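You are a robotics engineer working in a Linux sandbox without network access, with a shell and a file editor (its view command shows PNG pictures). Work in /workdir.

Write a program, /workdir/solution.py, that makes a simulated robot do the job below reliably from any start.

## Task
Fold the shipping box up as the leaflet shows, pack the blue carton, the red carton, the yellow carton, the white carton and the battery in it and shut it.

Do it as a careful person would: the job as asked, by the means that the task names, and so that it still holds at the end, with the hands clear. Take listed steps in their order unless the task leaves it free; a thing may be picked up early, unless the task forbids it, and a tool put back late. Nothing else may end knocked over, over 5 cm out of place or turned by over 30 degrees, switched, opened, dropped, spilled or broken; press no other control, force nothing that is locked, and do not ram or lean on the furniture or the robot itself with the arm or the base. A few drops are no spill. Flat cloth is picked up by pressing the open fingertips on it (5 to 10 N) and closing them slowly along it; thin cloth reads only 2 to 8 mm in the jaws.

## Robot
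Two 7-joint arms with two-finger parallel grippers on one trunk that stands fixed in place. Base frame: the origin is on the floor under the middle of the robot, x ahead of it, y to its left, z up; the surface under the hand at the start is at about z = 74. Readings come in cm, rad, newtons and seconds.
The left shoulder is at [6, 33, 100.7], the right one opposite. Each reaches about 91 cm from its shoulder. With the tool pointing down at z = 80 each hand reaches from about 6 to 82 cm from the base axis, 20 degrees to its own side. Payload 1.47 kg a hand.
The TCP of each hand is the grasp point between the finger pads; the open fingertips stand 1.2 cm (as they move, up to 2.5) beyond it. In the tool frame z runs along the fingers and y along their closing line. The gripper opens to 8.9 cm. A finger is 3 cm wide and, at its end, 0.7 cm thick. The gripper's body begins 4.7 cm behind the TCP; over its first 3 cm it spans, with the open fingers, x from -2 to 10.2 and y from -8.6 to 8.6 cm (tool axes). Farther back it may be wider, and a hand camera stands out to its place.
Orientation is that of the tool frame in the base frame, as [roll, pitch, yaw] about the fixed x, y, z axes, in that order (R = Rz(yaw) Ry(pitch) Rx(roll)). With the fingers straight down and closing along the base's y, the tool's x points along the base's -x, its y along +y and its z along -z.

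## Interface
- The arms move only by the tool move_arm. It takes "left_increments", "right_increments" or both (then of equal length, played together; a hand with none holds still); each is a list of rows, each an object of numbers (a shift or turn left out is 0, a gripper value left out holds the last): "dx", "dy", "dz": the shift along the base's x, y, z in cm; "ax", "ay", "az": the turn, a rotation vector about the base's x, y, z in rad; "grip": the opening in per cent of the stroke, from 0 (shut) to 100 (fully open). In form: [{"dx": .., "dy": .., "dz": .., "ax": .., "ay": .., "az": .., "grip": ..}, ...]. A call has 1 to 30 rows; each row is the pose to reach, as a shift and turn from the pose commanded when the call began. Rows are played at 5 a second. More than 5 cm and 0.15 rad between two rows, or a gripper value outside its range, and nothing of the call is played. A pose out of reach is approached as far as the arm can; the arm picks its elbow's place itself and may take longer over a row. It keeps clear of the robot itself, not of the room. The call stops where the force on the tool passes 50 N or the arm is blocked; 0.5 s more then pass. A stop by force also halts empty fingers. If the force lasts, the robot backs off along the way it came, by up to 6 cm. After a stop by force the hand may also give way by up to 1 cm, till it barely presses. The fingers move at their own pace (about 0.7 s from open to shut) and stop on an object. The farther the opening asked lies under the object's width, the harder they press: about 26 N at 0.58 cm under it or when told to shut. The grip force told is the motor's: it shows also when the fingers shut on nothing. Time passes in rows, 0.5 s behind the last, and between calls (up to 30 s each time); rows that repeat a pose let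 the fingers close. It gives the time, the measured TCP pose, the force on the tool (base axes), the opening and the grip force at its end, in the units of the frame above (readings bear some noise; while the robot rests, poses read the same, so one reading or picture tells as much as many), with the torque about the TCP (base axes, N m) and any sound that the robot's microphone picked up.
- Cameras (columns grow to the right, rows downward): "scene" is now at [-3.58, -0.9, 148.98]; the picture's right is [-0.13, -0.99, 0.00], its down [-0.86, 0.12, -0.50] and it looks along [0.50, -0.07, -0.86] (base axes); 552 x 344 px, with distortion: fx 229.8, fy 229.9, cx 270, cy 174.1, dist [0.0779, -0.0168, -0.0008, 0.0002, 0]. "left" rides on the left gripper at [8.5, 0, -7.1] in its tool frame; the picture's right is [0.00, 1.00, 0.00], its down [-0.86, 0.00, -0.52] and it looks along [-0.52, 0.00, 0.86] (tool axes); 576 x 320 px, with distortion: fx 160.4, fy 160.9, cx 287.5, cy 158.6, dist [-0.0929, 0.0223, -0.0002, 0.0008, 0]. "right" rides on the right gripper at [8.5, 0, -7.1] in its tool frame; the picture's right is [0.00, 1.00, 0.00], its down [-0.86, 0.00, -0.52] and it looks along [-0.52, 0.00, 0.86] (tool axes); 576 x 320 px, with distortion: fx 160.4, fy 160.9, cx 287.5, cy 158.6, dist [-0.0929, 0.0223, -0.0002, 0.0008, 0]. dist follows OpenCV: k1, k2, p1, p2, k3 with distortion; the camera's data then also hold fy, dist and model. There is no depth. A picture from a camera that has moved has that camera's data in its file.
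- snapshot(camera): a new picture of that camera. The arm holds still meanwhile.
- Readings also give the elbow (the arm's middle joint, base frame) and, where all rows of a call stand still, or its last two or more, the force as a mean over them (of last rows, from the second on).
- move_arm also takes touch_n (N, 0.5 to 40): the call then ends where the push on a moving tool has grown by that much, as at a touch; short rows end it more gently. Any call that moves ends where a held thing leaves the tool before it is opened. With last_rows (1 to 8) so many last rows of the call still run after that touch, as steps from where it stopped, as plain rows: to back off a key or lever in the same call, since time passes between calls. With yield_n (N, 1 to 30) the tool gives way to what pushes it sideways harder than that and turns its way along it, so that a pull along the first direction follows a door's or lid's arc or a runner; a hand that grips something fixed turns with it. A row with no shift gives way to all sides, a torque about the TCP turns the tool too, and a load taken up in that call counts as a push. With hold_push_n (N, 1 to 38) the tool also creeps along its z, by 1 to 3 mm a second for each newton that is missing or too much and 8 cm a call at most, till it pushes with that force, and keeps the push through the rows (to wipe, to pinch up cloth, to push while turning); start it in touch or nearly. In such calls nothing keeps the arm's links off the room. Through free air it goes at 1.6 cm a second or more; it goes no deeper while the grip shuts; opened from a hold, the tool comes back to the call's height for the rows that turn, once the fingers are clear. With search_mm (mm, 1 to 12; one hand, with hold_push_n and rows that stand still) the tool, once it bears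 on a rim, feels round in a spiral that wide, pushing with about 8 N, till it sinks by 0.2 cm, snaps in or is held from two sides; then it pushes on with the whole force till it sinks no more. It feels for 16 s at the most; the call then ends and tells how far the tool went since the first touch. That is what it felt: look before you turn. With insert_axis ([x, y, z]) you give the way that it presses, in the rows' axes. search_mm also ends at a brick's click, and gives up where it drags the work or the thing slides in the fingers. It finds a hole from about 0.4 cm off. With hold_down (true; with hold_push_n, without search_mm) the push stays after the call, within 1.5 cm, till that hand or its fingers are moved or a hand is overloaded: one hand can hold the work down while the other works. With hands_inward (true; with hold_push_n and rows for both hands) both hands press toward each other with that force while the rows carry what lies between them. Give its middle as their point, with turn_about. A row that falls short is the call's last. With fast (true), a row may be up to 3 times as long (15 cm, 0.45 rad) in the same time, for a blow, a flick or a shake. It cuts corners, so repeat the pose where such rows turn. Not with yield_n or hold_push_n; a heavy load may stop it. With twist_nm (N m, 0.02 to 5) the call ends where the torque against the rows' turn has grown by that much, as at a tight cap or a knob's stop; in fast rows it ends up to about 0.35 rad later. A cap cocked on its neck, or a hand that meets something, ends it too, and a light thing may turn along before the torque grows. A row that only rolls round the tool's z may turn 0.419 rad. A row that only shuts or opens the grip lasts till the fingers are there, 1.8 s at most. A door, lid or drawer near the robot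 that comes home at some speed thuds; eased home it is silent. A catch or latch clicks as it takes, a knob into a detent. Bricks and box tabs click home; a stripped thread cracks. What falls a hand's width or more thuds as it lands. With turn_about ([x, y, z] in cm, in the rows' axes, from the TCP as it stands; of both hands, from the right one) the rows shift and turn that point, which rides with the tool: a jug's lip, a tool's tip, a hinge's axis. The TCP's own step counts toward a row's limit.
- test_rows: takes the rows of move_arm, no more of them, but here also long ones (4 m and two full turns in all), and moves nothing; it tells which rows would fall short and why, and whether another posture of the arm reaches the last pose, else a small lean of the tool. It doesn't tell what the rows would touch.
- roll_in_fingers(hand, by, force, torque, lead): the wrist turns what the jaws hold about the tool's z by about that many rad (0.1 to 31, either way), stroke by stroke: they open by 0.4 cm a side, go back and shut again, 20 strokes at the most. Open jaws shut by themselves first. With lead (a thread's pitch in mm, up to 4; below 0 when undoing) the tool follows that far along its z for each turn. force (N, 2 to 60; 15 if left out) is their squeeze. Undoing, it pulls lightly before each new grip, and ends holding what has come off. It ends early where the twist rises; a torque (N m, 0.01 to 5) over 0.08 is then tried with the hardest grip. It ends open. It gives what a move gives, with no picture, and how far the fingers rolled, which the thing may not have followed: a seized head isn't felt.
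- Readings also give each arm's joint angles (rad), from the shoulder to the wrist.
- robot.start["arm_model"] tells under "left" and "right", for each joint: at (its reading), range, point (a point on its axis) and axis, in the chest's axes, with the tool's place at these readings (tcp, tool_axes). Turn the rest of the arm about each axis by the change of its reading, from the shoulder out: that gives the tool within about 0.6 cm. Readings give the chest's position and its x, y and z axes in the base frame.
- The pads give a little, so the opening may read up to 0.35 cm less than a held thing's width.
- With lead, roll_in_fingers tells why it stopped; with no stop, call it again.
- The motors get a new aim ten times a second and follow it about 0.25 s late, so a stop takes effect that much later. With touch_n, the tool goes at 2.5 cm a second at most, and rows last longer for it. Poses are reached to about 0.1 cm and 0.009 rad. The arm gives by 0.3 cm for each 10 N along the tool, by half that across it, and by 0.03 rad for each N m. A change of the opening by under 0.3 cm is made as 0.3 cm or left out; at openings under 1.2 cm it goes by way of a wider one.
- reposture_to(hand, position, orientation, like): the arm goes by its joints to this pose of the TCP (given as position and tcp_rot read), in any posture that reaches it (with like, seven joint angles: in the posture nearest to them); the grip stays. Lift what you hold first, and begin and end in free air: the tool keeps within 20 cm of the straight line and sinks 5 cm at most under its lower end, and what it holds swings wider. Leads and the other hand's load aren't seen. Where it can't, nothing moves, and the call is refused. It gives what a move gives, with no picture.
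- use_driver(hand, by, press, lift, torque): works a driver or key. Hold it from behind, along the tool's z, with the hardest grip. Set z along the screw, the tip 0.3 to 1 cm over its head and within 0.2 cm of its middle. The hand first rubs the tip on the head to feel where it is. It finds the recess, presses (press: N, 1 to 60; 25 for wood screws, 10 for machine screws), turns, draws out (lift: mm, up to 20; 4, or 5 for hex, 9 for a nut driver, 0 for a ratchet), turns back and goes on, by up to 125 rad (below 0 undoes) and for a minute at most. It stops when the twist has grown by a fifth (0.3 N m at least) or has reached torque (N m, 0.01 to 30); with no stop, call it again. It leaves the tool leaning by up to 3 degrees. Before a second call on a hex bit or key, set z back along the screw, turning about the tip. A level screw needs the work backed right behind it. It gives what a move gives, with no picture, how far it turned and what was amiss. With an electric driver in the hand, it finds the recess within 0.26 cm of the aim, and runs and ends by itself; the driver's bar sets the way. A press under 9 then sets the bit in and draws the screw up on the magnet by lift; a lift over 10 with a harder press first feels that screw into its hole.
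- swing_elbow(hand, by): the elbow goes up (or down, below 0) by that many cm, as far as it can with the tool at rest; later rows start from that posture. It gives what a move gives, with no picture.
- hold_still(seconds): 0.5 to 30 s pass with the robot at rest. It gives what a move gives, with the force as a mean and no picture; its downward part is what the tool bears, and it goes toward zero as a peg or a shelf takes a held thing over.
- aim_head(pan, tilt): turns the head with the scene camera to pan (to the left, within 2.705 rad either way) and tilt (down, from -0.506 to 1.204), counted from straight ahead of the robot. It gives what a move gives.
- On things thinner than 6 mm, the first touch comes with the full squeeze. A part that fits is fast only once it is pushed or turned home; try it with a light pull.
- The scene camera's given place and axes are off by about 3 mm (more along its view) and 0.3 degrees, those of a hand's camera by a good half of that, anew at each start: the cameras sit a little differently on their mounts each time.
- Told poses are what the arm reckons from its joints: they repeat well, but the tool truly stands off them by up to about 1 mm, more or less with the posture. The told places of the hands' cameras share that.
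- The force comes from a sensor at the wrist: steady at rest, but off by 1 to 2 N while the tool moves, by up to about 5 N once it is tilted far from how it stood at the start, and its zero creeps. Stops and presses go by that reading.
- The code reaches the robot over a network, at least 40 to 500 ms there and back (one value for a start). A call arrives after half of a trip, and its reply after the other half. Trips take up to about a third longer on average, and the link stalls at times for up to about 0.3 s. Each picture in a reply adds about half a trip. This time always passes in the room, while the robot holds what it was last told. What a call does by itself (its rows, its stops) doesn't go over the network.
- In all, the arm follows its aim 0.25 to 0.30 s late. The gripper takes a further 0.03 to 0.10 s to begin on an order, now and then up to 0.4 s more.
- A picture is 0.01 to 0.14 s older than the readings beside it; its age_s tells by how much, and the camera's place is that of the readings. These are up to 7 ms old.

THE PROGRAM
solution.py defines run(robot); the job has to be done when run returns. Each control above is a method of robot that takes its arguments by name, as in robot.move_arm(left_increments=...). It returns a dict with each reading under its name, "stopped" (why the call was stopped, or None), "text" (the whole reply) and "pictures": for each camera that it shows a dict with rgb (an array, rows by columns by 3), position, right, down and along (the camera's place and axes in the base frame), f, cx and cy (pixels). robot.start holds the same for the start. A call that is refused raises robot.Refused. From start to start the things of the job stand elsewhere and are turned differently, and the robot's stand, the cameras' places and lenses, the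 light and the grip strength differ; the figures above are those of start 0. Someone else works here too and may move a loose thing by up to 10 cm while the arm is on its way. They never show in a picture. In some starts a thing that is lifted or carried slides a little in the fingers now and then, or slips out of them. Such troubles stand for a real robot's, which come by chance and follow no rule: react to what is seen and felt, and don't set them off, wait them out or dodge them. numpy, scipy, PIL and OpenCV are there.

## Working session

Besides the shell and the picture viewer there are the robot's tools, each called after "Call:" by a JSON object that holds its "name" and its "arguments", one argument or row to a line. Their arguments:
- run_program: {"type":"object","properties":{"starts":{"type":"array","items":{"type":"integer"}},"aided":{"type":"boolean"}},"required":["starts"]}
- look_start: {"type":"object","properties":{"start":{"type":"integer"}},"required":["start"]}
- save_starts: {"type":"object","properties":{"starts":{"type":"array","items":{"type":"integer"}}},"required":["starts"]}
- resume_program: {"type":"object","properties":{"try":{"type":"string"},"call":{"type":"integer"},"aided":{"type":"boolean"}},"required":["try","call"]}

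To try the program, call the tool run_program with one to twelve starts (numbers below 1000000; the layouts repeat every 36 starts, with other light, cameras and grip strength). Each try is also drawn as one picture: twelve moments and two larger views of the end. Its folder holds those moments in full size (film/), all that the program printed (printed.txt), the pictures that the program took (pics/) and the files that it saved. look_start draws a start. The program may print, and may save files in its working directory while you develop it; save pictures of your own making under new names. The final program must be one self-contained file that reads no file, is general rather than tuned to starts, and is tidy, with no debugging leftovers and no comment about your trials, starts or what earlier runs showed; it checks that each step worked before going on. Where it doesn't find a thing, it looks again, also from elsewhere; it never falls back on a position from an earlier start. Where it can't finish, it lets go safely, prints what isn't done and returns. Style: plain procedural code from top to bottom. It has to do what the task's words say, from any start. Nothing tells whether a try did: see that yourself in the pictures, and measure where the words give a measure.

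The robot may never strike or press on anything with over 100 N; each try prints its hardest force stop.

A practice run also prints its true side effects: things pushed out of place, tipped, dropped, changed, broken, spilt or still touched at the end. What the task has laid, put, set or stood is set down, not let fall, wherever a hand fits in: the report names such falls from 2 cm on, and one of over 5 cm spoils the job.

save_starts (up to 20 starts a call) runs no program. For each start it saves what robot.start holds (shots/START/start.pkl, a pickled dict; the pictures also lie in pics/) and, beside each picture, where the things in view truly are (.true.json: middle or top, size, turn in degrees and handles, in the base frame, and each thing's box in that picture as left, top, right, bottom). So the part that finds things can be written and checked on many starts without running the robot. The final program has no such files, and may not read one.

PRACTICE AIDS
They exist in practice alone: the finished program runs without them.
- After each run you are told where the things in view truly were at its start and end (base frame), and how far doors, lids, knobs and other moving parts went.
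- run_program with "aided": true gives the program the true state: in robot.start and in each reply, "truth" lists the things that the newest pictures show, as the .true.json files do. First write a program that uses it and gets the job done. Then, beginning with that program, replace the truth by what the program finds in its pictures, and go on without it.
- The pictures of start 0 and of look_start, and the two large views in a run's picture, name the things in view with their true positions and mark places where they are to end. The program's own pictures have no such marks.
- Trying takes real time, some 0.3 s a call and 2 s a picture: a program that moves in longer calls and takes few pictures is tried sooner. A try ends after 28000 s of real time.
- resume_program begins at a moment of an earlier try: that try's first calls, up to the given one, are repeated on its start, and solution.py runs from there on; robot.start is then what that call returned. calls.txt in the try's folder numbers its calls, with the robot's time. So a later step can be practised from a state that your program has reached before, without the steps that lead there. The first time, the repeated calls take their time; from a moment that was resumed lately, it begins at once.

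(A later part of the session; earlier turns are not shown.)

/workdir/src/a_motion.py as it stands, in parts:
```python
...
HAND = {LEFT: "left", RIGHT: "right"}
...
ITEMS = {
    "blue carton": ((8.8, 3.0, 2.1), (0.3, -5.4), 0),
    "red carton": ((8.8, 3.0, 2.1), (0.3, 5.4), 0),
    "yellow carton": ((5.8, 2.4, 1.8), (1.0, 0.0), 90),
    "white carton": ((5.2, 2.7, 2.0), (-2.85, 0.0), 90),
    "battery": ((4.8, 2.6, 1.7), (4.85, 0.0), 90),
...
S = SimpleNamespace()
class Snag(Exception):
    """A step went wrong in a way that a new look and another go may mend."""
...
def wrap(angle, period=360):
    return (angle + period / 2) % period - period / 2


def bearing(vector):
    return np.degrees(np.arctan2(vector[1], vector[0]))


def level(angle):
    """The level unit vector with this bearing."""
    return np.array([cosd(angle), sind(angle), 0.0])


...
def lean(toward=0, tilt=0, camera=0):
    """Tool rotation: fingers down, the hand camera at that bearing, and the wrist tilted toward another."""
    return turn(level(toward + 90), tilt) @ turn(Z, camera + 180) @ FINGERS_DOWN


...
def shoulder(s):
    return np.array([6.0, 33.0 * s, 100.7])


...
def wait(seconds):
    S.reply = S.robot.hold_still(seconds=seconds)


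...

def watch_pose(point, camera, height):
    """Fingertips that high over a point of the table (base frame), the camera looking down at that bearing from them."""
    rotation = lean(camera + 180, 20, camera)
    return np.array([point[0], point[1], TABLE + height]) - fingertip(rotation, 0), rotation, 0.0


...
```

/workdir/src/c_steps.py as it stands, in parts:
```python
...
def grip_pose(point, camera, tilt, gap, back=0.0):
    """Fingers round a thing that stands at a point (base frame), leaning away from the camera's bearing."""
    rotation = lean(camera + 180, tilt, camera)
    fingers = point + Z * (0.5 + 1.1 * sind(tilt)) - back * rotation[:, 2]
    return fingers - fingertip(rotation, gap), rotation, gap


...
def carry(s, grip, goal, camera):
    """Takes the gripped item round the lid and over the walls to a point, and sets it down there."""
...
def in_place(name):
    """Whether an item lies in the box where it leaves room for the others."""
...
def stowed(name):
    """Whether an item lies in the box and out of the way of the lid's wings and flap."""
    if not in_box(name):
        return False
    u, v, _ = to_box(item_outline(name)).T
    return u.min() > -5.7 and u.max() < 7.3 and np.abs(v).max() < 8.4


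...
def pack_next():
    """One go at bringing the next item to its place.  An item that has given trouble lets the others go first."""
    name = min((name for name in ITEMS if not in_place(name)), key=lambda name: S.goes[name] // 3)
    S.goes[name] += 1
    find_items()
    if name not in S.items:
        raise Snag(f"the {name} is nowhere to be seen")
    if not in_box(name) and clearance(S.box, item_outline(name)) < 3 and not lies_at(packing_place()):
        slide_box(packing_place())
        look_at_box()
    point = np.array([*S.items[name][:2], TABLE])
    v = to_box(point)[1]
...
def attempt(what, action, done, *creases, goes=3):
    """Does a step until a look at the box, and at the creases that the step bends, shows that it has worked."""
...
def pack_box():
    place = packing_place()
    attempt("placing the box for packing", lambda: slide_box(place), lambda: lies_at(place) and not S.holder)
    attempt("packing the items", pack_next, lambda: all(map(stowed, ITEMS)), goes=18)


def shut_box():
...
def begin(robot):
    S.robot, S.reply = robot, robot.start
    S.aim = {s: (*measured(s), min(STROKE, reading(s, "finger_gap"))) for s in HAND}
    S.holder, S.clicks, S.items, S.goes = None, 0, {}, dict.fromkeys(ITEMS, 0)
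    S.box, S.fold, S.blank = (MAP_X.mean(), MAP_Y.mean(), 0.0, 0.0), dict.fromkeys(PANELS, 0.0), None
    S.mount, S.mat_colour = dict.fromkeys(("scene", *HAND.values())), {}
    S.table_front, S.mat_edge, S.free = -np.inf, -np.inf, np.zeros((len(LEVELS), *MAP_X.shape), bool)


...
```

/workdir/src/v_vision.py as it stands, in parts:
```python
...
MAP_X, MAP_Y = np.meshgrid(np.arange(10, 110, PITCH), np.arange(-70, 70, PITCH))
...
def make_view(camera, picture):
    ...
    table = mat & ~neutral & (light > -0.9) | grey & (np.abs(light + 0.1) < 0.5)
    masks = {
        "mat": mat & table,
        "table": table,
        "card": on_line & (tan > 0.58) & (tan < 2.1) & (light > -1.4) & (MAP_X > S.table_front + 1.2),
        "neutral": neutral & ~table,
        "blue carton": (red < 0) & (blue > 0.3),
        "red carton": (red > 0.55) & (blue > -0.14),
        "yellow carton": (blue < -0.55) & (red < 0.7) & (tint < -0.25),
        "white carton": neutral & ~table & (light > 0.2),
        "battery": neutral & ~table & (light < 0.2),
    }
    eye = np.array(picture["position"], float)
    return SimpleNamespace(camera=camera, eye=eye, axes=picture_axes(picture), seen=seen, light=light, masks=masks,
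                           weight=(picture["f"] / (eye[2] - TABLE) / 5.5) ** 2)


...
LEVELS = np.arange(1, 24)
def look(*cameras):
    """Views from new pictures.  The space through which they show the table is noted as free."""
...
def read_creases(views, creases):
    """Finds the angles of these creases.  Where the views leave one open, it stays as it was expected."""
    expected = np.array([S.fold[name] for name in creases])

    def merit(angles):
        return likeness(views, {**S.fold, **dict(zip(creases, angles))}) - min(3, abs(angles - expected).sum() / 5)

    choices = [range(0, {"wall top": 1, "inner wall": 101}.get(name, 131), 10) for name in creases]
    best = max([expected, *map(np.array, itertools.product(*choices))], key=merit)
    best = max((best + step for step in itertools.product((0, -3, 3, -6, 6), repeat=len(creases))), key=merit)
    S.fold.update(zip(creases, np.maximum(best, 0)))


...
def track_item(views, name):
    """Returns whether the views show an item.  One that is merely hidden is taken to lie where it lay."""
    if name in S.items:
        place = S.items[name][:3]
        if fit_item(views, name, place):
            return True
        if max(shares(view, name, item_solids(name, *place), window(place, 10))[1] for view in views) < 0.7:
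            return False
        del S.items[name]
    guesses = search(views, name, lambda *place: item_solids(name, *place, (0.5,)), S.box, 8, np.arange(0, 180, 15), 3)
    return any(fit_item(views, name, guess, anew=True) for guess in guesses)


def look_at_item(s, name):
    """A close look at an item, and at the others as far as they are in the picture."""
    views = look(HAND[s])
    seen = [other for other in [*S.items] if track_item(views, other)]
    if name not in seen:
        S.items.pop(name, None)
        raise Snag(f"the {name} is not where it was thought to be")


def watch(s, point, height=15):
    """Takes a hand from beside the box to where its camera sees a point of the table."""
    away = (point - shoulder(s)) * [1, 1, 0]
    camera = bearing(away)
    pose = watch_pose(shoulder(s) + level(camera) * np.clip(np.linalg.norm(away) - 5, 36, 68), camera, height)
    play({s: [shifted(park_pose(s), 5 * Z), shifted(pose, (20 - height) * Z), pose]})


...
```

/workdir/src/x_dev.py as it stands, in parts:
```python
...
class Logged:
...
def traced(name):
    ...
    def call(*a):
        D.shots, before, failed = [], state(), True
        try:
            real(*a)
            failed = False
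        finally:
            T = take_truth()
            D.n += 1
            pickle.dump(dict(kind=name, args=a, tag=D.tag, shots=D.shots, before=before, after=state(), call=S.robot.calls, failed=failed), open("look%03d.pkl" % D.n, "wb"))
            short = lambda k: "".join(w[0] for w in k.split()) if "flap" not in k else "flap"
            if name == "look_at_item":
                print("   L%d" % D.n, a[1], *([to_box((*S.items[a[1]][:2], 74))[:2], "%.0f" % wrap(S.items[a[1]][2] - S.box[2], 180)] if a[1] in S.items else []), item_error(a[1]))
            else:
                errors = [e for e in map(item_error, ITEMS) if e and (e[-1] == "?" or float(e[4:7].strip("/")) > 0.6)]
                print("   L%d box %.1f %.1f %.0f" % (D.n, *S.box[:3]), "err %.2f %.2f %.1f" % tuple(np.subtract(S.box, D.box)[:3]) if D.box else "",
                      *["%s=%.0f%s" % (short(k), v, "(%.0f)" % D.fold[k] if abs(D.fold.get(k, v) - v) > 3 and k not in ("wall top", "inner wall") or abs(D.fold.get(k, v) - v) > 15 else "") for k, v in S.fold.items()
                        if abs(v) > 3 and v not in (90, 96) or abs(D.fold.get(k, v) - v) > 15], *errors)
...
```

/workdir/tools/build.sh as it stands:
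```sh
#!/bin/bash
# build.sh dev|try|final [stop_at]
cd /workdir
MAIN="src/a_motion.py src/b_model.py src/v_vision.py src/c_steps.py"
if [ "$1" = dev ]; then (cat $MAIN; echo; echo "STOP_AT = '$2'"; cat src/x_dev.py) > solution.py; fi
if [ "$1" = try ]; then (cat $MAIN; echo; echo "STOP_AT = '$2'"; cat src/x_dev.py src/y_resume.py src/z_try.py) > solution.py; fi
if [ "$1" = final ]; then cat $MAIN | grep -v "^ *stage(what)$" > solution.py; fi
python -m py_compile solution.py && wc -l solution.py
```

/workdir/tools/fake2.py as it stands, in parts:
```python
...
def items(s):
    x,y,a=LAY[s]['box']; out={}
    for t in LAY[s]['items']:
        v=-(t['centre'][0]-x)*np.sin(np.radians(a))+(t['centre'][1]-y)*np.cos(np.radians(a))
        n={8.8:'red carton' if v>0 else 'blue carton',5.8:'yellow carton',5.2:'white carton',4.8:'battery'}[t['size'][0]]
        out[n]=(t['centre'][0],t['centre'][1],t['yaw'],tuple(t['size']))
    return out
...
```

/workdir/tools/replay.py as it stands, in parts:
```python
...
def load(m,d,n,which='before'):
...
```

```bash
cd /workdir && for s in 9 13; do grep -v "^   L.* box .*err" runs/058_start$s/log.txt | cut -c1-150 | grep -v "^== \(fold\|rais\|lock\|draw\)"; tail -6 runs/058_start$s/log.txt | grep "L.* box" | cut -c1-200; done; grep -h "L.* box.*(" runs/058_start{9,13,7}/log.txt | cut -c1-150
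```

```text
== finding the blank  (call 0, t=0)
   NOTE c111 seat_tabs: heard: click, click
      q l1:0.7..3.1
== placing the box for packing  (call 195, t=433)
== packing the items  (call 202, t=444)
   L25 blue carton [ 34.8 -18.5] 15 blu:0.1/0
   L26 blue carton [ 34.8 -18.6] 15 blu:0.2/0
   L27 blue carton [ 0.2 -5.6] 1 blu:0.2/0
== packing the items  (call 218, t=475)
   L29 red carton [ 9.2 26.3] -57 red:0.1/-1
   L30 red carton [ 9.1 26.5] -57 red:0.1/-1
   L31 red carton [0.3 5.4] -0 red:0.2/0
== packing the items  (call 235, t=505)
   L33 yellow carton [ 21.4 -20.7] -63 yel:0.2/-1
   L34 yellow carton [ 21.2 -20.4] -64 yel:0.2/-1
   L35 yellow carton [ 1.2 -0.1] -89 yel:0.3/0
== packing the items  (call 251, t=537)
   L37 white carton [ 5.8 35. ] 16 whi:0.0/0
   L38 white carton [ 5.8 35. ] 16 whi:0.0/-0
   L39 white carton [ 5.2 29.2] 2 whi:0.1/2
== packing the items  (call 268, t=572)
   L41 white carton [ 5.3 29.1] 2 whi:0.1/1
   L42 white carton [ 5.4 29. ] -0 whi:0.2/-1
   L43 white carton [-3.   0.2] 90 whi:0.2/0
== packing the items  (call 284, t=600)
   L45 battery [20.9 20. ] 41 bat:0.1/-6
   L46 battery [20.9 20. ] 55 bat:0.1/7
packing the items: the battery has moved
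== packing the items  (call 295, t=617)
   L48 battery [20.8 20.1] 46 bat:0.2/-2
   L49 battery [20.8 19.8] 50 bat:0.3/2
   L50 battery [ 4.8 -0.3] 89 bat:0.2/-0
== lowering the wings into the box  (call 311, t=649)
== tucking in the flap  (call 322, t=668)
   L53 box 45.9 1.4 4  bw=91 llw=90 rlw=93(88)
Done: the box is folded, packed and shut.
   cpu 36
   L52 box 46.2 1.4 5 err 0.11 -0.03 -0.4 bw=91 l=59 flap=63 llw=90 rlw=93(88)
   L53 box 45.9 1.4 4  bw=91 llw=90 rlw=93(88)
== finding the blank  (call 0, t=0)
   NOTE c58 fold_ear: stopped in row 17 (left hand): the held thing left the tool
   NOTE c108 seat_tabs: heard: click, click
      q l1:0.6..3.1 l7:-1.0..3.1
== placing the box for packing  (call 193, t=423)
== packing the items  (call 200, t=435)
   L25 blue carton [ 18.3 -33.8] -42 blu:0.1/-0
   L26 blue carton [ 18.  -33.7] -42 blu:0.2/-0
   L27 blue carton [-0.  -5.6] -0 blu:0.4/-0
== packing the items  (call 217, t=463)
   L29 red carton [34.9 16.9] 29 red:0.1/0
   L30 red carton [34.9 16.9] 28 red:0.2/-1
   L31 red carton [0.3 5.5] -0 red:0.1/-0
== packing the items  (call 233, t=492)
   L33 yellow carton [ 24.2 -23.1] -8 yel:0.2/-1
   L34 yellow carton [ 24.  -23.1] -8 yel:0.3/-1
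   L35 yellow carton [1.2 0. ] 90 yel:0.3/-0
== packing the items  (call 249, t=521)
   L37 white carton [ 7.7 29.2] -39 whi:0.1/-2
   L38 white carton [ 7.8 29.2] -33 whi:0.1/4
   L39 white carton [-2.9  0.2] 89 whi:0.2/-1
== packing the items  (call 265, t=548)
   L41 battery [22.3 22.8] 39 bat:0.1/-4
   L42 battery [22.3 22.7] 43 bat:0.1/-0
   L43 battery [4.8 0.4] 89 bat:0.3/-1
== lowering the wings into the box  (call 282, t=581)
== tucking in the flap  (call 293, t=601)
Done: the box is folded, packed and shut.
   cpu 33
   L45 box 42.3 -7.4 -0 err 0.01 -0.07 -0.1 bw=90 l=60 flap=64 rlw=90
   L46 box 42.0 -7.3 -1 err 0.01 -0.07 0.2 bw=90 l=93 rlw=90
   L9 box 56.4 6.6 -20 err 0.05 -0.10 -0.3 ls=78 lfe=100(96) rs=79
   L10 box 56.2 6.8 -20 err 0.00 -0.08 -0.4 ls=79 lfe=100(96) rs=91
   L11 box 56.2 6.7 -20 err 0.04 -0.05 -0.4 fw=39 iw=26 ls=78 lfe=100(96) rs=92
   L52 box 46.2 1.4 5 err 0.11 -0.03 -0.4 bw=91 l=59 flap=63 llw=90 rlw=93(88)
   L53 box 45.9 1.4 4  bw=91 llw=90 rlw=93(88)
   L7 box 54.6 -14.1 14 err -0.02 -0.04 0.1 ls=79 lfe=100(97) rs=75
   L8 box 54.4 -14.5 14 err 0.00 -0.13 0.1 ls=80 lfe=100(97) rs=74
   L9 box 54.6 -14.6 14 err -0.05 -0.08 0.1 ls=81 lfe=100(96) rs=79 rfe=100(95)
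   L10 box 54.6 -14.8 14 err -0.02 -0.06 0.1 ls=92 lfe=100(96) rs=80 rfe=100(95)
   L11 box 54.5 -14.7 14 err 0.01 -0.08 0.0 fw=40 iw=27 ls=93 lfe=100(97) rs=79 rfe=100(95)
   L7 box 49.5 9.2 29 err -0.00 -0.10 -0.4 ls=77 lfe=103(97) rs=79
   L8 box 49.3 8.6 28 err 0.05 -0.07 0.4 ls=79 lfe=103(97) rs=75
   L9 box 49.5 8.6 28 err -0.03 -0.07 0.3 ls=80 lfe=103(97) rs=78 bat:1.0/21
   L10 box 49.5 8.5 29 err 0.06 -0.06 -0.3 ls=92 lfe=103(97) rs=79 whi:0.7/30
   L11 box 49.5 8.5 29 err 0.04 -0.04 -0.2 fw=40 iw=20 ls=93 lfe=103(97) rs=78 whi:0.7/36
```

View /workdir/runs/058_start9/film.png

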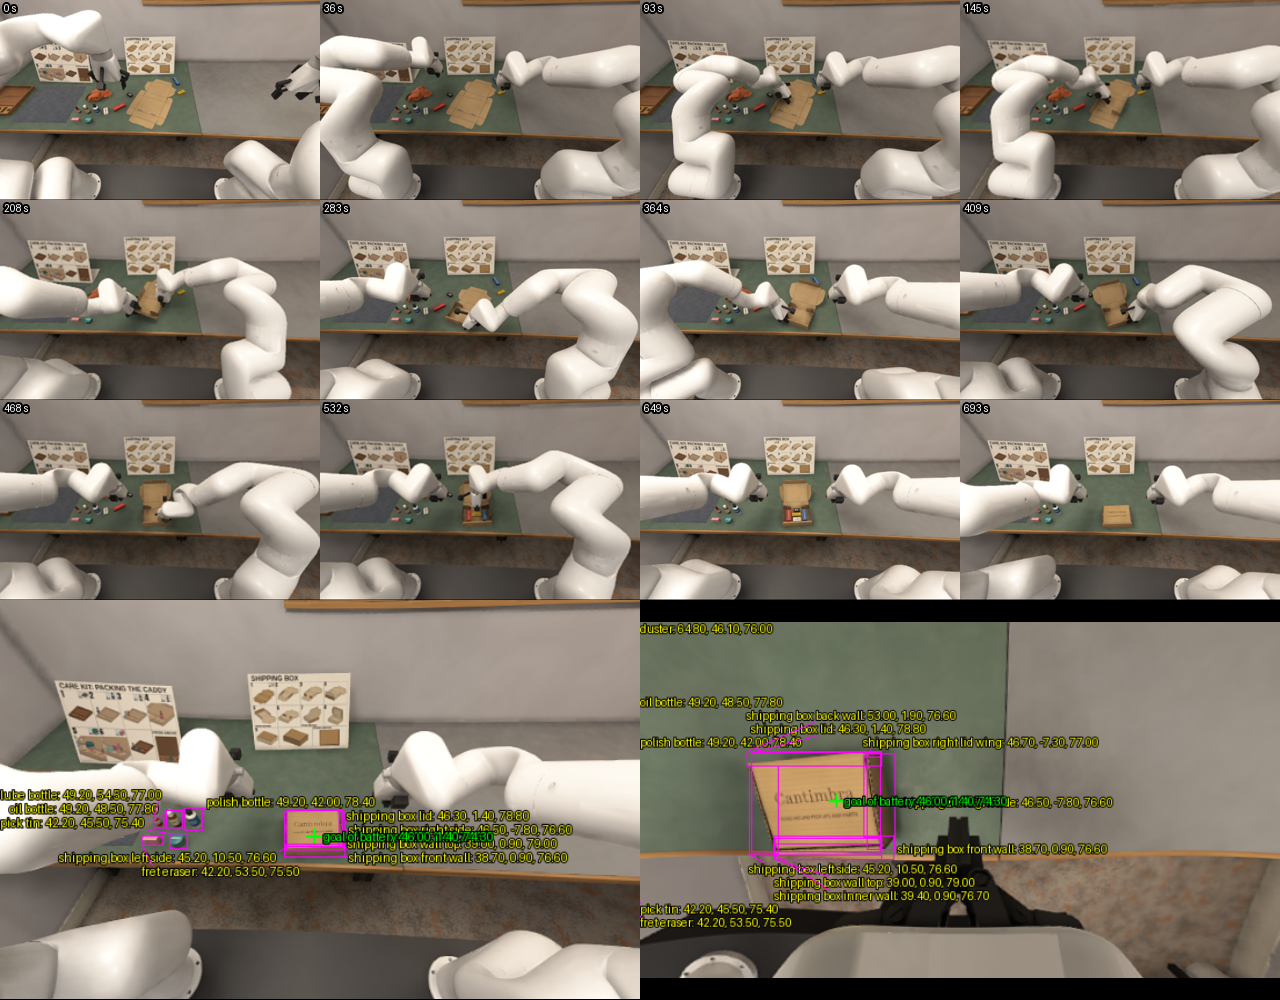

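```bash
cd /workdir && export OMP_NUM_THREADS=1 && python - <<'E'
def sub(p,*pairs):
    s=open(p).read()
    for a,b in pairs:
        assert s.count(a)==1,(p,a,s.count(a))
        s=s.replace(a,b)
    open(p,'w').write(s)
open('/workdir/tools/sub.py','w').write('''def sub(p,*pairs):
    p='/workdir/src/'+p; s=open(p).read()
    for a,b in pairs:
        assert s.count(a)==1,(p,a,s.count(a))
        s=s.replace(a,b)
    open(p,'w').write(s)
''')
sub('src/v_vision.py',
('''    choices = [range(0, {"wall top": 1, "inner wall": 101}.get(name, 131), 10) for name in creases]
''','''    limits = {"wall top": 0, "left side": 80, "right side": 80, "lid flap": 120}
    choices = [(0, 20, 40, 96) if "ear" in name else range(0, limits.get(name, 100) + 1, 10) for name in creases]
'''),
('''(blue < -0.55) & (red < 0.7) & (tint < -0.25),''','''(blue < -0.55) & (red < 0.7) & (tint < -0.25) & (light > -1.1),'''),
('''    """A close look at an item, and at the others as far as they are in the picture."""
    views = look(HAND[s])
    seen = [other for other in [*S.items] if track_item(views, other)]
    if name not in seen:
        S.items.pop(name, None)
        raise Snag(f"the {name} is not where it was thought to be")
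''','''    """A close look at an item and at its neighbours.  Returns whether it has been seen."""
    views, place = look(HAND[s]), S.items[name][:2]
    near = [other for other, item in S.items.items() if np.hypot(*np.subtract(item[:2], place)) < 9]
    return name in [other for other in near if track_item(views, other)]
'''),
('''    camera = bearing(away)
    pose = watch_pose(shoulder(s) + level(camera) * np.clip(np.linalg.norm(away) - 5, 36, 68), camera, height)
''','''    camera, distance = bearing(away), np.linalg.norm(away)
    tilt = np.interp(distance, [32, 44], [0, 20])
    pose = watch_pose(shoulder(s) + level(camera) * np.clip(distance - tilt / 4, 28, 68), camera, height, tilt)
'''))
sub('src/a_motion.py',
('''def watch_pose(point, camera, height):''','''def watch_pose(point, camera, height, tilt=20):'''),
('''lean(camera + 180, 20, camera)''','''lean(camera + 180, tilt, camera)'''))
sub('src/c_steps.py',
('''    look_at_item(s, name)
    if np.hypot(S.items[name][0] - x, S.items[name][1] - y) > 1.2 or abs(wrap(S.items[name][2] - yaw, 180)) > 12:
''','''    if not look_at_item(s, name):
        S.items.pop(name, None)
        raise Snag(f"the {name} is not under the hand")
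    if np.hypot(S.items[name][0] - x, S.items[name][1] - y) > 1.5 or abs(wrap(S.items[name][2] - yaw, 180)) > 20:
'''),
('''    name = min((name for name in ITEMS if not in_place(name)), key=lambda name: S.goes[name] // 3)
''','''    name = min((name for name in ITEMS if not in_place(name) or name in S.let_fall), key=lambda name: S.goes[name] // 3)
'''),
('''    look_at_item(s, name)
    if in_place(name):
        return
''','''    look_at_item(s, name)
    if name not in S.items or np.hypot(*(S.items[name][:2] - point[:2])) > 4:
        raise Snag(f"the {name} is not where it was thought to be")
    if in_place(name) and name not in S.let_fall:
        return
'''),
('''    del S.items[name]
    carry(s, grip, goal, camera)
    S.items[name] = (goal[0], goal[1], camera + (90 if grip.width > 4 else 0), ITEMS[name][0])
    look_at_item(s, name)
''','''    del S.items[name]
    S.let_fall.add(name)
    carry(s, grip, goal, camera)
    S.let_fall.remove(name)
    S.items[name] = (goal[0], goal[1], camera + (90 if grip.width > 4 else 0), ITEMS[name][0])
    if not look_at_item(s, name):
        S.items.pop(name, None)
        raise Snag(f"the {name} is not where it was set down")
'''),
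('''    attempt("packing the items", pack_next, lambda: all(map(stowed, ITEMS)), goes=18)
''','''    attempt("packing the items", pack_next,
            lambda: all(stowed(name) and (name not in S.let_fall or S.goes[name] > 4) for name in ITEMS), goes=24)
'''),
('''    S.holder, S.clicks, S.items, S.goes = None, 0, {}, dict.fromkeys(ITEMS, 0)
''','''    S.holder, S.clicks, S.items, S.let_fall, S.goes = None, 0, {}, set(), dict.fromkeys(ITEMS, 0)
'''))
sub('src/x_dev.py',
('''            real(*a)
            failed = False
''','''            result = real(*a)
            failed = False
            return result
'''))
E
cat > src/y_resume.py <<'E'


def resume(robot, folder, call):
    begin(Logged(robot))
    st, free = pickle.load(open("/workdir/runs/%s/state%03d.pkl" % (folder, call), "rb"))
    vars(S).update(pickle.loads(st))
    S.holder = S.holder and (S.holder[0], globals()[S.holder[1]])
    S.free = np.unpackbits(free)[:len(LEVELS) * MAP_X.size].reshape(len(LEVELS), *MAP_X.shape) > 0
    wait(0.5)
E
tools/build.sh dev; sed -n 1,3p runs/058_start34/calls.txt; ls runs/058_start34 | head -5
```

```text
1733 solution.py
1 0.1 s snapshot
2 0.3 s snapshot
3 0.6 s snapshot
calls.txt
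film
film.png
log.txt
look001.pkl
```

Call:
{"name": "run_program", "arguments": {
  "starts": [1,2,5,8,10,12,15,17,21,28,33,35],
  "aided": true
}}

```text
start 1: the program ran to its end; ended at 733 s after 304 calls; force stops 0; side effects: none; picture: runs/059_start1/film.png
truly, at the start (base frame, cm): shipping box middle [39.2, -0.3, 74.1], turned -75.0 degrees; carton middle [61.1, -28.6, 75.0], turned -139.0 degrees; shipping box inside top [39.4, -0.3, 74.3], turned -75.0 degrees; carton middle [34.1, 17.8, 75.0], turned 42.0 degrees; carton middle [45.3, -27.7, 74.9], turned -95.0 degrees; carton middle [63.1, 23.3, 75.0], turned -21.0 degrees; battery middle [55.0, 22.0, 74.8], turned -170.0 degrees; shipping box right back ear middle [51.4, -9.0, 74.1], turned to 0.0 degrees (shut 90.0, open 0.0); shipping box right side middle [42.2, -11.5, 74.1], turned to 0.0 degrees (shut 90.0, open 0.0); polish bottle middle [39.2, 32.0, 78.4], turned -90.0 degrees; shipping box right lid wing middle [60.2, -5.6, 74.1], turned to 0.0 degrees (shut 90.0, open 0.0); shipping box right front ear middle [32.8, -14.0, 74.1], turned to -0.0 degrees (shut 90.0, open 0.0); oil bottle middle [39.2, 38.5, 77.8], turned -90.0 degrees; shipping box left back ear middle [45.4, 13.3, 74.1], turned to 0.0 degrees (shut 90.0, open 0.0); duster middle [54.8, 36.1, 76.0], its own corners [[48.4, 43.3, 76.8], [53.5, 35.3, 74.1], [51.8, 30.9, 75.9], [60.0, 44.0, 74.1]], 26% lying open; shipping box left lid wing middle [54.8, 14.7, 74.1], turned to 0.0 degrees (shut 90.0, open 0.0)
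truly, at the end (base frame, cm): shipping box inside top [42.2, -1.2, 74.3], turned -91.0 degrees; polish bottle middle [39.2, 32.0, 78.4], turned -90.0 degrees; shipping box right lid wing middle [42.1, -10.0, 77.0], turned to 87.7 degrees (shut 90.0, open 0.0); shipping box left lid wing middle [42.3, 7.6, 77.0], turned to 87.8 degrees (shut 90.0, open 0.0); shipping box right side middle [41.9, -10.4, 76.6], turned to 89.6 degrees (shut 90.0, open 0.0); shipping box left side middle [42.1, 8.0, 76.6], turned to 89.9 degrees (shut 90.0, open 0.0); oil bottle middle [39.2, 38.5, 77.8], turned -90.0 degrees; shipping box lid middle [42.4, -1.2, 78.8], turned to 90.3 degrees (shut 90.0, open 0.0); pick tin middle [32.2, 35.5, 75.4], turned -90.0 degrees; shipping box wall top middle [35.2, -1.1, 79.0], turned to 79.4 degrees (shut 90.0, open 0.0); duster middle [54.8, 36.1, 76.0], its own corners [[48.4, 43.3, 76.8], [53.5, 35.3, 74.1], [51.8, 30.9, 75.9], [60.0, 44.0, 74.1]], 26% lying open; shipping box lid flap middle [35.8, -1.1, 76.8], turned to 90.1 degrees (shut 90.0, open 0.0); shipping box inner wall middle [35.5, -1.1, 76.7], turned to 99.6 degrees (shut 90.0, open 0.0); shipping box back wall middle [49.1, -1.3, 76.6], turned to 90.7 degrees (shut 90.0, open 0.0); shipping box front wall middle [34.8, -1.1, 76.6], turned to 89.5 degrees (shut 90.0, open 0.0); lube bottle middle [39.2, 44.5, 77.0], turned -90.0 degrees
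truly, parts that move: shipping box right back ear turns from 90 (shut) to 0 (open) degrees: 0 at the start, -1.1 to 166.7 on the way, 96.3 at the end; shipping box right side turns from 90 (shut) to 0 (open) degrees: 0 at the start, 0 to 134.8 on the way, 89.6 at the end; shipping box right lid wing turns from 90 (shut) to 0 (open) degrees: 0 at the start, 0 to 103.5 on the way, 87.7 at the end; shipping box right front ear turns from 90 (shut) to 0 (open) degrees: -0 at the start, -1.2 to 166.4 on the way, 89.6 at the end; shipping box left back ear turns from 90 (shut) to 0 (open) degrees: 0 at the start, -0.2 to 167.4 on the way, 95.5 at the end; shipping box left lid wing turns from 90 (shut) to 0 (open) degrees: 0 at the start, 0 to 103.9 on the way, 87.8 at the end; shipping box left side turns from 90 (shut) to 0 (open) degrees: 0 at the start, 0 to 134.2 on the way, 89.9 at the end; shipping box left front ear turns from 90 (shut) to 0 (open) degrees: -0 at the start, -0.1 to 166.7 on the way, 89.6 at the end
Done: the box is folded, packed and shut.

start 2: the program ran to its end; ended at 867 s after 378 calls; force stops 1, the hardest at 50 N; side effects: none; picture: runs/059_start2/film.png
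truly, at the start (base frame, cm): shipping box middle [40.9, -1.1, 74.1], turned -62.0 degrees; carton middle [32.0, -26.2, 75.0], turned -22.0 degrees; shipping box inside top [41.0, -1.1, 74.3], turned -62.0 degrees; carton middle [44.6, 21.4, 75.0], turned 92.0 degrees; carton middle [69.6, -11.1, 74.9], turned -23.0 degrees; carton middle [59.2, 27.4, 75.0], turned 130.0 degrees; battery middle [31.7, 31.3, 74.8], turned 120.0 degrees; polish bottle middle [39.2, 37.0, 78.4], turned -90.0 degrees; oil bottle middle [39.2, 43.5, 77.8], turned -90.0 degrees; duster middle [54.8, 41.1, 76.0], its own corners [[48.4, 48.3, 76.8], [53.5, 40.3, 74.1], [51.9, 35.9, 75.9], [60.0, 49.0, 74.1]], 26% lying open; lube bottle middle [39.2, 49.5, 77.0], turned -90.0 degrees; pick tin middle [32.2, 40.5, 75.4], turned -90.0 degrees; shipping box left lid wing middle [52.6, 17.0, 74.1], turned to 0.0 degrees (shut 90.0, open 0.0); shipping box right side middle [46.3, -11.4, 74.1], turned to 0.0 degrees (shut 90.0, open 0.0); shipping box right back ear middle [54.7, -6.9, 74.1], turned to 0.0 degrees (shut 90.0, open 0.0); fret eraser middle [32.2, 48.5, 75.5], turned 0.0 degrees
truly, at the end (base frame, cm): shipping box inside top [42.7, -0.5, 74.3], turned -91.0 degrees; shipping box left lid wing middle [42.8, 8.3, 76.9], turned to 87.8 degrees (shut 90.0, open 0.0); shipping box left side middle [42.6, 8.7, 76.6], turned to 89.7 degrees (shut 90.0, open 0.0); shipping box right lid wing middle [42.6, -9.2, 76.9], turned to 87.8 degrees (shut 90.0, open 0.0); shipping box right side middle [42.4, -9.6, 76.6], turned to 89.7 degrees (shut 90.0, open 0.0); polish bottle middle [39.2, 37.0, 78.4], turned -90.0 degrees; shipping box lid middle [42.9, -0.5, 78.7], turned to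 91.1 degrees (shut 90.0, open 0.0); shipping box wall top middle [35.6, -0.4, 79.0], turned to 80.4 degrees (shut 90.0, open 0.0); shipping box inner wall middle [36.0, -0.4, 76.7], turned to 98.6 degrees (shut 90.0, open 0.0); shipping box back wall middle [49.6, -0.5, 76.6], turned to 90.7 degrees (shut 90.0, open 0.0); shipping box front wall middle [35.3, -0.4, 76.6], turned to 89.5 degrees (shut 90.0, open 0.0); oil bottle middle [39.2, 43.5, 77.8], turned -90.0 degrees; pick tin middle [32.2, 40.5, 75.4], turned -90.0 degrees; duster middle [54.8, 41.1, 76.0], its own corners [[48.4, 48.3, 76.8], [53.5, 40.3, 74.1], [51.9, 35.9, 75.9], [60.0, 49.0, 74.1]], 26% lying open; lube bottle middle [39.2, 49.5, 77.0], turned -90.0 degrees; fret eraser middle [32.2, 48.5, 75.5], turned 0.0 degrees
truly, parts that move: shipping box left lid wing turns from 90 (shut) to 0 (open) degrees: 0 at the start, 0 to 103.1 on the way, 87.8 at the end; shipping box right side turns from 90 (shut) to 0 (open) degrees: 0 at the start, 0 to 134.4 on the way, 89.7 at the end; shipping box right back ear turns from 90 (shut) to 0 (open) degrees: 0 at the start, -0.4 to 166.6 on the way, 96 at the end; shipping box left back ear turns from 90 (shut) to 0 (open) degrees: 0 at the start, -3.4 to 165.9 on the way, 95.4 at the end; shipping box left side turns from 90 (shut) to 0 (open) degrees: 0 at the start, 0 to 136.2 on the way, 89.7 at the end; shipping box back wall turns from 90 (shut) to 0 (open) degrees: -0 at the start, -1.3 to 90.7 on the way, 90.7 at the end; shipping box lid turns from 90 (shut) to 0 (open) degrees: -0 at the start, -2.1 to 91.1 on the way, 91.1 at the end; shipping box left front ear turns from 90 (shut) to 0 (open) degrees: -0 at the start, -3.5 to 166.9 on the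 way, 89.6 at the end
Done: the box is folded, packed and shut.

start 5: the program ran to its end; ended at 738 s after 312 calls; force stops 0; side effects: none; picture: runs/059_start5/film.png
truly, at the start (base frame, cm): shipping box middle [57.7, -2.4, 74.1], turned -88.0 degrees; carton middle [83.1, -26.3, 75.0], turned -162.0 degrees; shipping box inside top [57.8, -2.4, 74.3], turned -88.0 degrees; carton middle [57.4, 21.3, 75.0], turned -42.0 degrees; carton middle [64.5, -26.4, 74.9], turned -41.0 degrees; carton middle [61.4, 29.9, 75.0], turned 83.0 degrees; battery middle [72.2, 18.6, 74.8], turned -163.0 degrees; shipping box right front ear middle [48.3, -14.3, 74.1], turned to -0.0 degrees (shut 90.0, open 0.0); shipping box inner wall middle [42.7, -2.9, 74.1], turned to 0.0 degrees (shut 90.0, open 0.0); shipping box wall top middle [45.4, -2.8, 74.1], turned to -0.0 degrees (shut 90.0, open 0.0); shipping box front wall middle [48.1, -2.7, 74.1], turned to -0.0 degrees (shut 90.0, open 0.0); polish bottle middle [54.2, 37.0, 78.4], turned -90.0 degrees; shipping box right side middle [58.1, -14.0, 74.1], turned to 0.0 degrees (shut 90.0, open 0.0); shipping box left front ear middle [47.5, 8.8, 74.1], turned to -0.0 degrees (shut 90.0, open 0.0); pick tin middle [47.2, 40.5, 75.4], turned -90.0 degrees; shipping box left side middle [57.3, 9.1, 74.1], turned to 0.0 degrees (shut 90.0, open 0.0)
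truly, at the end (base frame, cm): shipping box inside top [50.7, -1.5, 74.3], turned -91.0 degrees; shipping box left lid wing middle [50.8, 7.3, 77.0], turned to 87.8 degrees (shut 90.0, open 0.0); shipping box left side middle [50.6, 7.6, 76.6], turned to 89.8 degrees (shut 90.0, open 0.0); shipping box right lid wing middle [50.6, -10.3, 77.0], turned to 87.7 degrees (shut 90.0, open 0.0); shipping box right side middle [50.4, -10.7, 76.6], turned to 89.4 degrees (shut 90.0, open 0.0); polish bottle middle [54.2, 37.0, 78.4], turned -90.0 degrees; shipping box lid middle [50.9, -1.5, 78.8], turned to 90.7 degrees (shut 90.0, open 0.0); shipping box wall top middle [43.6, -1.4, 79.0], turned to 81.0 degrees (shut 90.0, open 0.0); shipping box inner wall middle [44.0, -1.4, 76.7], turned to 98.1 degrees (shut 90.0, open 0.0); shipping box back wall middle [57.6, -1.6, 76.6], turned to 90.7 degrees (shut 90.0, open 0.0); shipping box front wall middle [43.3, -1.4, 76.6], turned to 89.5 degrees (shut 90.0, open 0.0); pick tin middle [47.2, 40.5, 75.4], turned -90.0 degrees; oil bottle middle [54.2, 43.5, 77.8], turned -90.0 degrees; duster middle [69.8, 41.1, 76.0], its own corners [[63.4, 48.3, 76.8], [68.5, 40.3, 74.1], [66.9, 35.9, 75.9], [75.0, 49.0, 74.1]], 26% lying open; fret eraser middle [47.2, 48.5, 75.5], turned 0.0 degrees; lube bottle middle [54.2, 49.5, 77.0], turned -90.0 degrees
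truly, parts that move: shipping box right front ear turns from 90 (shut) to 0 (open) degrees: -0 at the start, -0.1 to 167.9 on the way, 89.6 at the end; shipping box inner wall turns from 90 (shut) to 0 (open) degrees: 0 at the start, 0 to 127.4 on the way, 98.1 at the end; shipping box wall top turns from 90 (shut) to 0 (open) degrees: -0 at the start, -0 to 89 on the way, 81 at the end; shipping box front wall turns from 90 (shut) to 0 (open) degrees: -0 at the start, -0 to 91.2 on the way, 89.5 at the end; shipping box right side turns from 90 (shut) to 0 (open) degrees: 0 at the start, 0 to 134.1 on the way, 89.4 at the end; shipping box left front ear turns from 90 (shut) to 0 (open) degrees: -0 at the start, -0.3 to 166.4 on the way, 89.6 at the end; shipping box left side turns from 90 (shut) to 0 (open) degrees: 0 at the start, 0 to 134.3 on the way, 89.8 at the end; shipping box left back ear turns from 90 (shut) to 0 (open) degrees: 0 at the start, -0.3 to 165.7 on the way, 95.6 at the end
Done: the box is folded, packed and shut.

start 8: the program ran to its end; ended at 695 s after 314 calls; force stops 0; side effects: none; picture: runs/059_start8/film.png
truly, at the start (base frame, cm): shipping box middle [43.7, 0.0, 74.1], turned -88.0 degrees; carton middle [31.9, -31.1, 75.0], turned -138.0 degrees; shipping box inside top [43.9, 0.0, 74.3], turned -88.0 degrees; carton middle [41.2, 18.0, 75.0], turned 36.0 degrees; carton middle [44.2, -19.2, 74.9], turned 38.0 degrees; carton middle [47.7, 31.1, 75.0], turned -165.0 degrees; battery middle [57.4, 26.0, 74.8], turned 87.0 degrees; shipping box left side middle [43.2, 11.6, 74.1], turned to 0.0 degrees (shut 90.0, open 0.0); shipping box left front ear middle [33.4, 11.2, 74.1], turned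 to -0.0 degrees (shut 90.0, open 0.0); shipping box left back ear middle [52.7, 12.0, 74.1], turned to 0.0 degrees (shut 90.0, open 0.0); polish bottle middle [39.2, 37.0, 78.4], turned -90.0 degrees; shipping box right side middle [44.2, -11.5, 74.1], turned to 0.0 degrees (shut 90.0, open 0.0); shipping box right front ear middle [34.5, -11.9, 74.1], turned to -0.0 degrees (shut 90.0, open 0.0); shipping box right back ear middle [53.7, -11.1, 74.1], turned to 0.0 degrees (shut 90.0, open 0.0); shipping box front wall middle [34.1, -0.4, 74.1], turned to -0.0 degrees (shut 90.0, open 0.0); shipping box left lid wing middle [62.1, 11.4, 74.1], turned to 0.0 degrees (shut 90.0, open 0.0)
truly, at the end (base frame, cm): shipping box inside top [42.1, -0.9, 74.3], turned -91.0 degrees; shipping box left lid wing middle [42.2, 7.9, 77.0], turned to 87.9 degrees (shut 90.0, open 0.0); shipping box right lid wing middle [41.9, -9.7, 77.0], turned to 87.7 degrees (shut 90.0, open 0.0); shipping box left side middle [42.1, 8.2, 76.6], turned to 90.3 degrees (shut 90.0, open 0.0); shipping box right side middle [41.7, -10.1, 76.6], turned to 89.5 degrees (shut 90.0, open 0.0); polish bottle middle [39.2, 37.0, 78.4], turned -90.0 degrees; shipping box lid middle [42.3, -0.9, 78.8], turned to 90.4 degrees (shut 90.0, open 0.0); shipping box wall top middle [35.0, -0.8, 79.0], turned to 81.3 degrees (shut 90.0, open 0.0); shipping box inner wall middle [35.4, -0.8, 76.7], turned to 97.8 degrees (shut 90.0, open 0.0); shipping box back wall middle [49.0, -1.0, 76.6], turned to 90.7 degrees (shut 90.0, open 0.0); shipping box front wall middle [34.7, -0.7, 76.6], turned to 89.5 degrees (shut 90.0, open 0.0); oil bottle middle [39.2, 43.5, 77.8], turned -90.0 degrees; pick tin middle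 [32.2, 40.5, 75.4], turned -90.0 degrees; duster middle [54.8, 41.1, 76.0], its own corners [[48.4, 48.3, 76.8], [53.5, 40.3, 74.1], [51.8, 35.9, 75.9], [60.0, 49.0, 74.1]], 26% lying open; lube bottle middle [39.2, 49.5, 77.0], turned -90.0 degrees; fret eraser middle [32.2, 48.5, 75.5], turned 0.0 degrees
truly, parts that move: shipping box left side turns from 90 (shut) to 0 (open) degrees: 0 at the start, 0 to 134.4 on the way, 90.3 at the end; shipping box left front ear turns from 90 (shut) to 0 (open) degrees: -0 at the start, -0.5 to 166.2 on the way, 89.6 at the end; shipping box left back ear turns from 90 (shut) to 0 (open) degrees: 0 at the start, -0.5 to 164.6 on the way, 95.2 at the end; shipping box right side turns from 90 (shut) to 0 (open) degrees: 0 at the start, 0 to 135.3 on the way, 89.5 at the end; shipping box right front ear turns from 90 (shut) to 0 (open) degrees: -0 at the start, -1.9 to 166.6 on the way, 89.6 at the end; shipping box right back ear turns from 90 (shut) to 0 (open) degrees: 0 at the start, -1.9 to 167.4 on the way, 96.9 at the end; shipping box front wall turns from 90 (shut) to 0 (open) degrees: -0 at the start, -0 to 91.4 on the way, 89.5 at the end; shipping box left lid wing turns from 90 (shut) to 0 (open) degrees: 0 at the start, 0 to 103.4 on the way, 87.9 at the end
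Done: the box is folded, packed and shut.

start 10: the program ran to its end; ended at 704 s after 351 calls; force stops 0; side effects: none; picture: runs/059_start10/film.png
truly, at the start (base frame, cm): shipping box middle [51.7, -1.0, 74.1], turned -110.0 degrees; carton middle [41.9, -18.8, 75.0], turned 76.0 degrees; shipping box inside top [51.9, -1.1, 74.3], turned -110.0 degrees; carton middle [76.1, 14.9, 75.0], turned 180.0 degrees; carton middle [87.3, -12.9, 74.9], turned 63.0 degrees; carton middle [85.4, 14.4, 75.0], turned 25.0 degrees; battery middle [63.2, 22.3, 74.8], turned 58.0 degrees; shipping box left front ear middle [46.4, 13.2, 74.1], turned to -0.0 degrees (shut 90.0, open 0.0); shipping box left side middle [55.6, 9.9, 74.1], turned to 0.0 degrees (shut 90.0, open 0.0); polish bottle middle [49.2, 37.0, 78.4], turned -90.0 degrees; shipping box front wall middle [42.7, 2.2, 74.1], turned to -0.0 degrees (shut 90.0, open 0.0); shipping box wall top middle [40.1, 3.1, 74.1], turned to -0.0 degrees (shut 90.0, open 0.0); shipping box inner wall middle [37.6, 4.0, 74.1], turned to -0.0 degrees (shut 90.0, open 0.0); shipping box right side middle [47.9, -11.9, 74.1], turned to 0.0 degrees (shut 90.0, open 0.0); shipping box right front ear middle [38.7, -8.6, 74.1], turned to -0.0 degrees (shut 90.0, open 0.0); pick tin middle [42.2, 40.5, 75.4], turned -90.0 degrees
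truly, at the end (base frame, cm): shipping box inside top [46.3, -0.5, 74.3], turned -90.0 degrees; shipping box left lid wing middle [46.4, 8.3, 77.0], turned to 87.8 degrees (shut 90.0, open 0.0); shipping box right lid wing middle [46.3, -9.2, 77.0], turned to 87.8 degrees (shut 90.0, open 0.0); shipping box left side middle [46.2, 8.7, 76.6], turned to 89.6 degrees (shut 90.0, open 0.0); shipping box right side middle [46.1, -9.6, 76.6], turned to 89.7 degrees (shut 90.0, open 0.0); polish bottle middle [49.2, 37.0, 78.4], turned -90.0 degrees; shipping box lid middle [46.6, -0.5, 78.8], turned to 90.9 degrees (shut 90.0, open 0.0); shipping box wall top middle [39.3, -0.4, 79.0], turned to 77.5 degrees (shut 90.0, open 0.0); pick tin middle [42.2, 40.5, 75.4], turned -90.0 degrees; shipping box lid flap middle [40.0, -0.4, 76.6], turned to 89.5 degrees (shut 90.0, open 0.0); shipping box inner wall middle [39.7, -0.4, 76.7], turned to 101.5 degrees (shut 90.0, open 0.0); shipping box back wall middle [53.3, -0.5, 76.6], turned to 90.6 degrees (shut 90.0, open 0.0); shipping box front wall middle [39.0, -0.4, 76.6], turned to 89.6 degrees (shut 90.0, open 0.0); oil bottle middle [49.2, 43.5, 77.8], turned -90.0 degrees; duster middle [64.8, 41.1, 76.0], its own corners [[58.4, 48.3, 76.8], [63.5, 40.3, 74.1], [61.8, 36.0, 75.9], [70.0, 49.0, 74.1]], 26% lying open; fret eraser middle [42.2, 48.5, 75.5], turned 0.0 degrees
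truly, parts that move: shipping box left front ear turns from 90 (shut) to 0 (open) degrees: -0 at the start, -0.5 to 168.2 on the way, 89.6 at the end; shipping box left side turns from 90 (shut) to 0 (open) degrees: 0 at the start, 0 to 134.4 on the way, 89.6 at the end; shipping box front wall turns from 90 (shut) to 0 (open) degrees: -0 at the start, -0 to 91.3 on the way, 89.6 at the end; shipping box wall top turns from 90 (shut) to 0 (open) degrees: -0 at the start, -8.4 to 86.4 on the way, 77.5 at the end; shipping box inner wall turns from 90 (shut) to 0 (open) degrees: -0 at the start, -1.8 to 125 on the way, 101.5 at the end; shipping box right side turns from 90 (shut) to 0 (open) degrees: 0 at the start, 0 to 135.5 on the way, 89.7 at the end; shipping box right front ear turns from 90 (shut) to 0 (open) degrees: -0 at the start, -2.2 to 166.7 on the way, 89.6 at the end; shipping box left back ear turns from 90 (shut) to 0 (open) degrees: 0 at the start, -0.5 to 167 on the way, 95 at the end
Done: the box is folded, packed and shut.

start 12: the program ran to its end; ended at 641 s after 328 calls; force stops 0; side effects: none; picture: runs/059_start12/film.png
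truly, at the start (base frame, cm): shipping box middle [45.3, 8.2, 74.1], turned -93.0 degrees; carton middle [53.7, -19.4, 75.0], turned -103.0 degrees; shipping box inside top [45.5, 8.2, 74.3], turned -93.0 degrees; carton middle [42.8, 26.0, 75.0], turned 29.0 degrees; carton middle [72.3, -12.6, 74.9], turned 59.0 degrees; carton middle [68.6, 29.8, 75.0], turned 33.0 degrees; battery middle [41.5, 35.4, 74.8], turned -45.0 degrees; polish bottle middle [44.2, 42.0, 78.4], turned -90.0 degrees; shipping box right side middle [44.7, -3.3, 74.1], turned to 0.0 degrees (shut 90.0, open 0.0); shipping box right back ear middle [54.2, -3.8, 74.2], turned to 0.0 degrees (shut 90.0, open 0.0); shipping box right front ear middle [35.0, -2.8, 74.1], turned to 0.0 degrees (shut 90.0, open 0.0); oil bottle middle [44.2, 48.5, 77.8], turned -90.0 degrees; pick tin middle [37.2, 45.5, 75.4], turned -90.0 degrees; shipping box left front ear middle [36.2, 20.3, 74.1], turned to 0.0 degrees (shut 90.0, open 0.0); shipping box left side middle [46.0, 19.8, 74.1], turned to 0.0 degrees (shut 90.0, open 0.0); shipping box right lid wing middle [63.6, -3.3, 74.1], turned to 0.0 degrees (shut 90.0, open 0.0)
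truly, at the end (base frame, cm): shipping box inside top [42.2, -0.2, 74.3], turned -90.0 degrees; shipping box right lid wing middle [42.2, -9.0, 77.0], turned to 87.8 degrees (shut 90.0, open 0.0); shipping box left lid wing middle [42.3, 8.6, 77.0], turned to 87.7 degrees (shut 90.0, open 0.0); shipping box right side middle [42.0, -9.4, 76.6], turned to 89.9 degrees (shut 90.0, open 0.0); shipping box left side middle [42.1, 9.0, 76.6], turned to 89.4 degrees (shut 90.0, open 0.0); shipping box lid middle [42.5, -0.2, 78.8], turned to 91.0 degrees (shut 90.0, open 0.0); polish bottle middle [44.2, 42.0, 78.4], turned -90.0 degrees; shipping box wall top middle [35.2, -0.2, 79.0], turned to 79.7 degrees (shut 90.0, open 0.0); shipping box lid flap middle [35.9, -0.2, 76.7], turned to 89.3 degrees (shut 90.0, open 0.0); shipping box inner wall middle [35.6, -0.2, 76.7], turned to 99.3 degrees (shut 90.0, open 0.0); shipping box back wall middle [49.2, -0.2, 76.6], turned to 90.4 degrees (shut 90.0, open 0.0); shipping box front wall middle [34.9, -0.2, 76.6], turned to 89.5 degrees (shut 90.0, open 0.0); pick tin middle [37.2, 45.5, 75.4], turned -90.0 degrees; oil bottle middle [44.2, 48.5, 77.8], turned -90.0 degrees; duster middle [59.8, 46.1, 76.0], its own corners [[53.4, 53.3, 76.8], [58.5, 45.3, 74.1], [56.9, 40.9, 75.9], [65.0, 54.0, 74.1]], 26% lying open; fret eraser middle [37.2, 53.5, 75.5], turned 0.0 degrees
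truly, parts that move: shipping box right side turns from 90 (shut) to 0 (open) degrees: 0 at the start, 0 to 134.5 on the way, 89.9 at the end; shipping box right back ear turns from 90 (shut) to 0 (open) degrees: 0 at the start, -0.6 to 166.2 on the way, 94.8 at the end; shipping box right front ear turns from 90 (shut) to 0 (open) degrees: 0 at the start, -0.6 to 167.3 on the way, 89.6 at the end; shipping box left front ear turns from 90 (shut) to 0 (open) degrees: 0 at the start, -1.5 to 166.7 on the way, 89.6 at the end; shipping box left side turns from 90 (shut) to 0 (open) degrees: 0 at the start, 0 to 135 on the way, 89.4 at the end; shipping box right lid wing turns from 90 (shut) to 0 (open) degrees: 0 at the start, 0 to 103.3 on the way, 87.8 at the end; shipping box left back ear turns from 90 (shut) to 0 (open) degrees: 0 at the start, -1.5 to 165.6 on the way, 94.9 at the end; shipping box left lid wing turns from 90 (shut) to 0 (open) degrees: 0 at the start, 0 to 103 on the way, 87.7 at the end
Done: the box is folded, packed and shut.

start 15: the program ran to its end; ended at 661 s after 324 calls; force stops 0; side effects: none; picture: runs/059_start15/film.png
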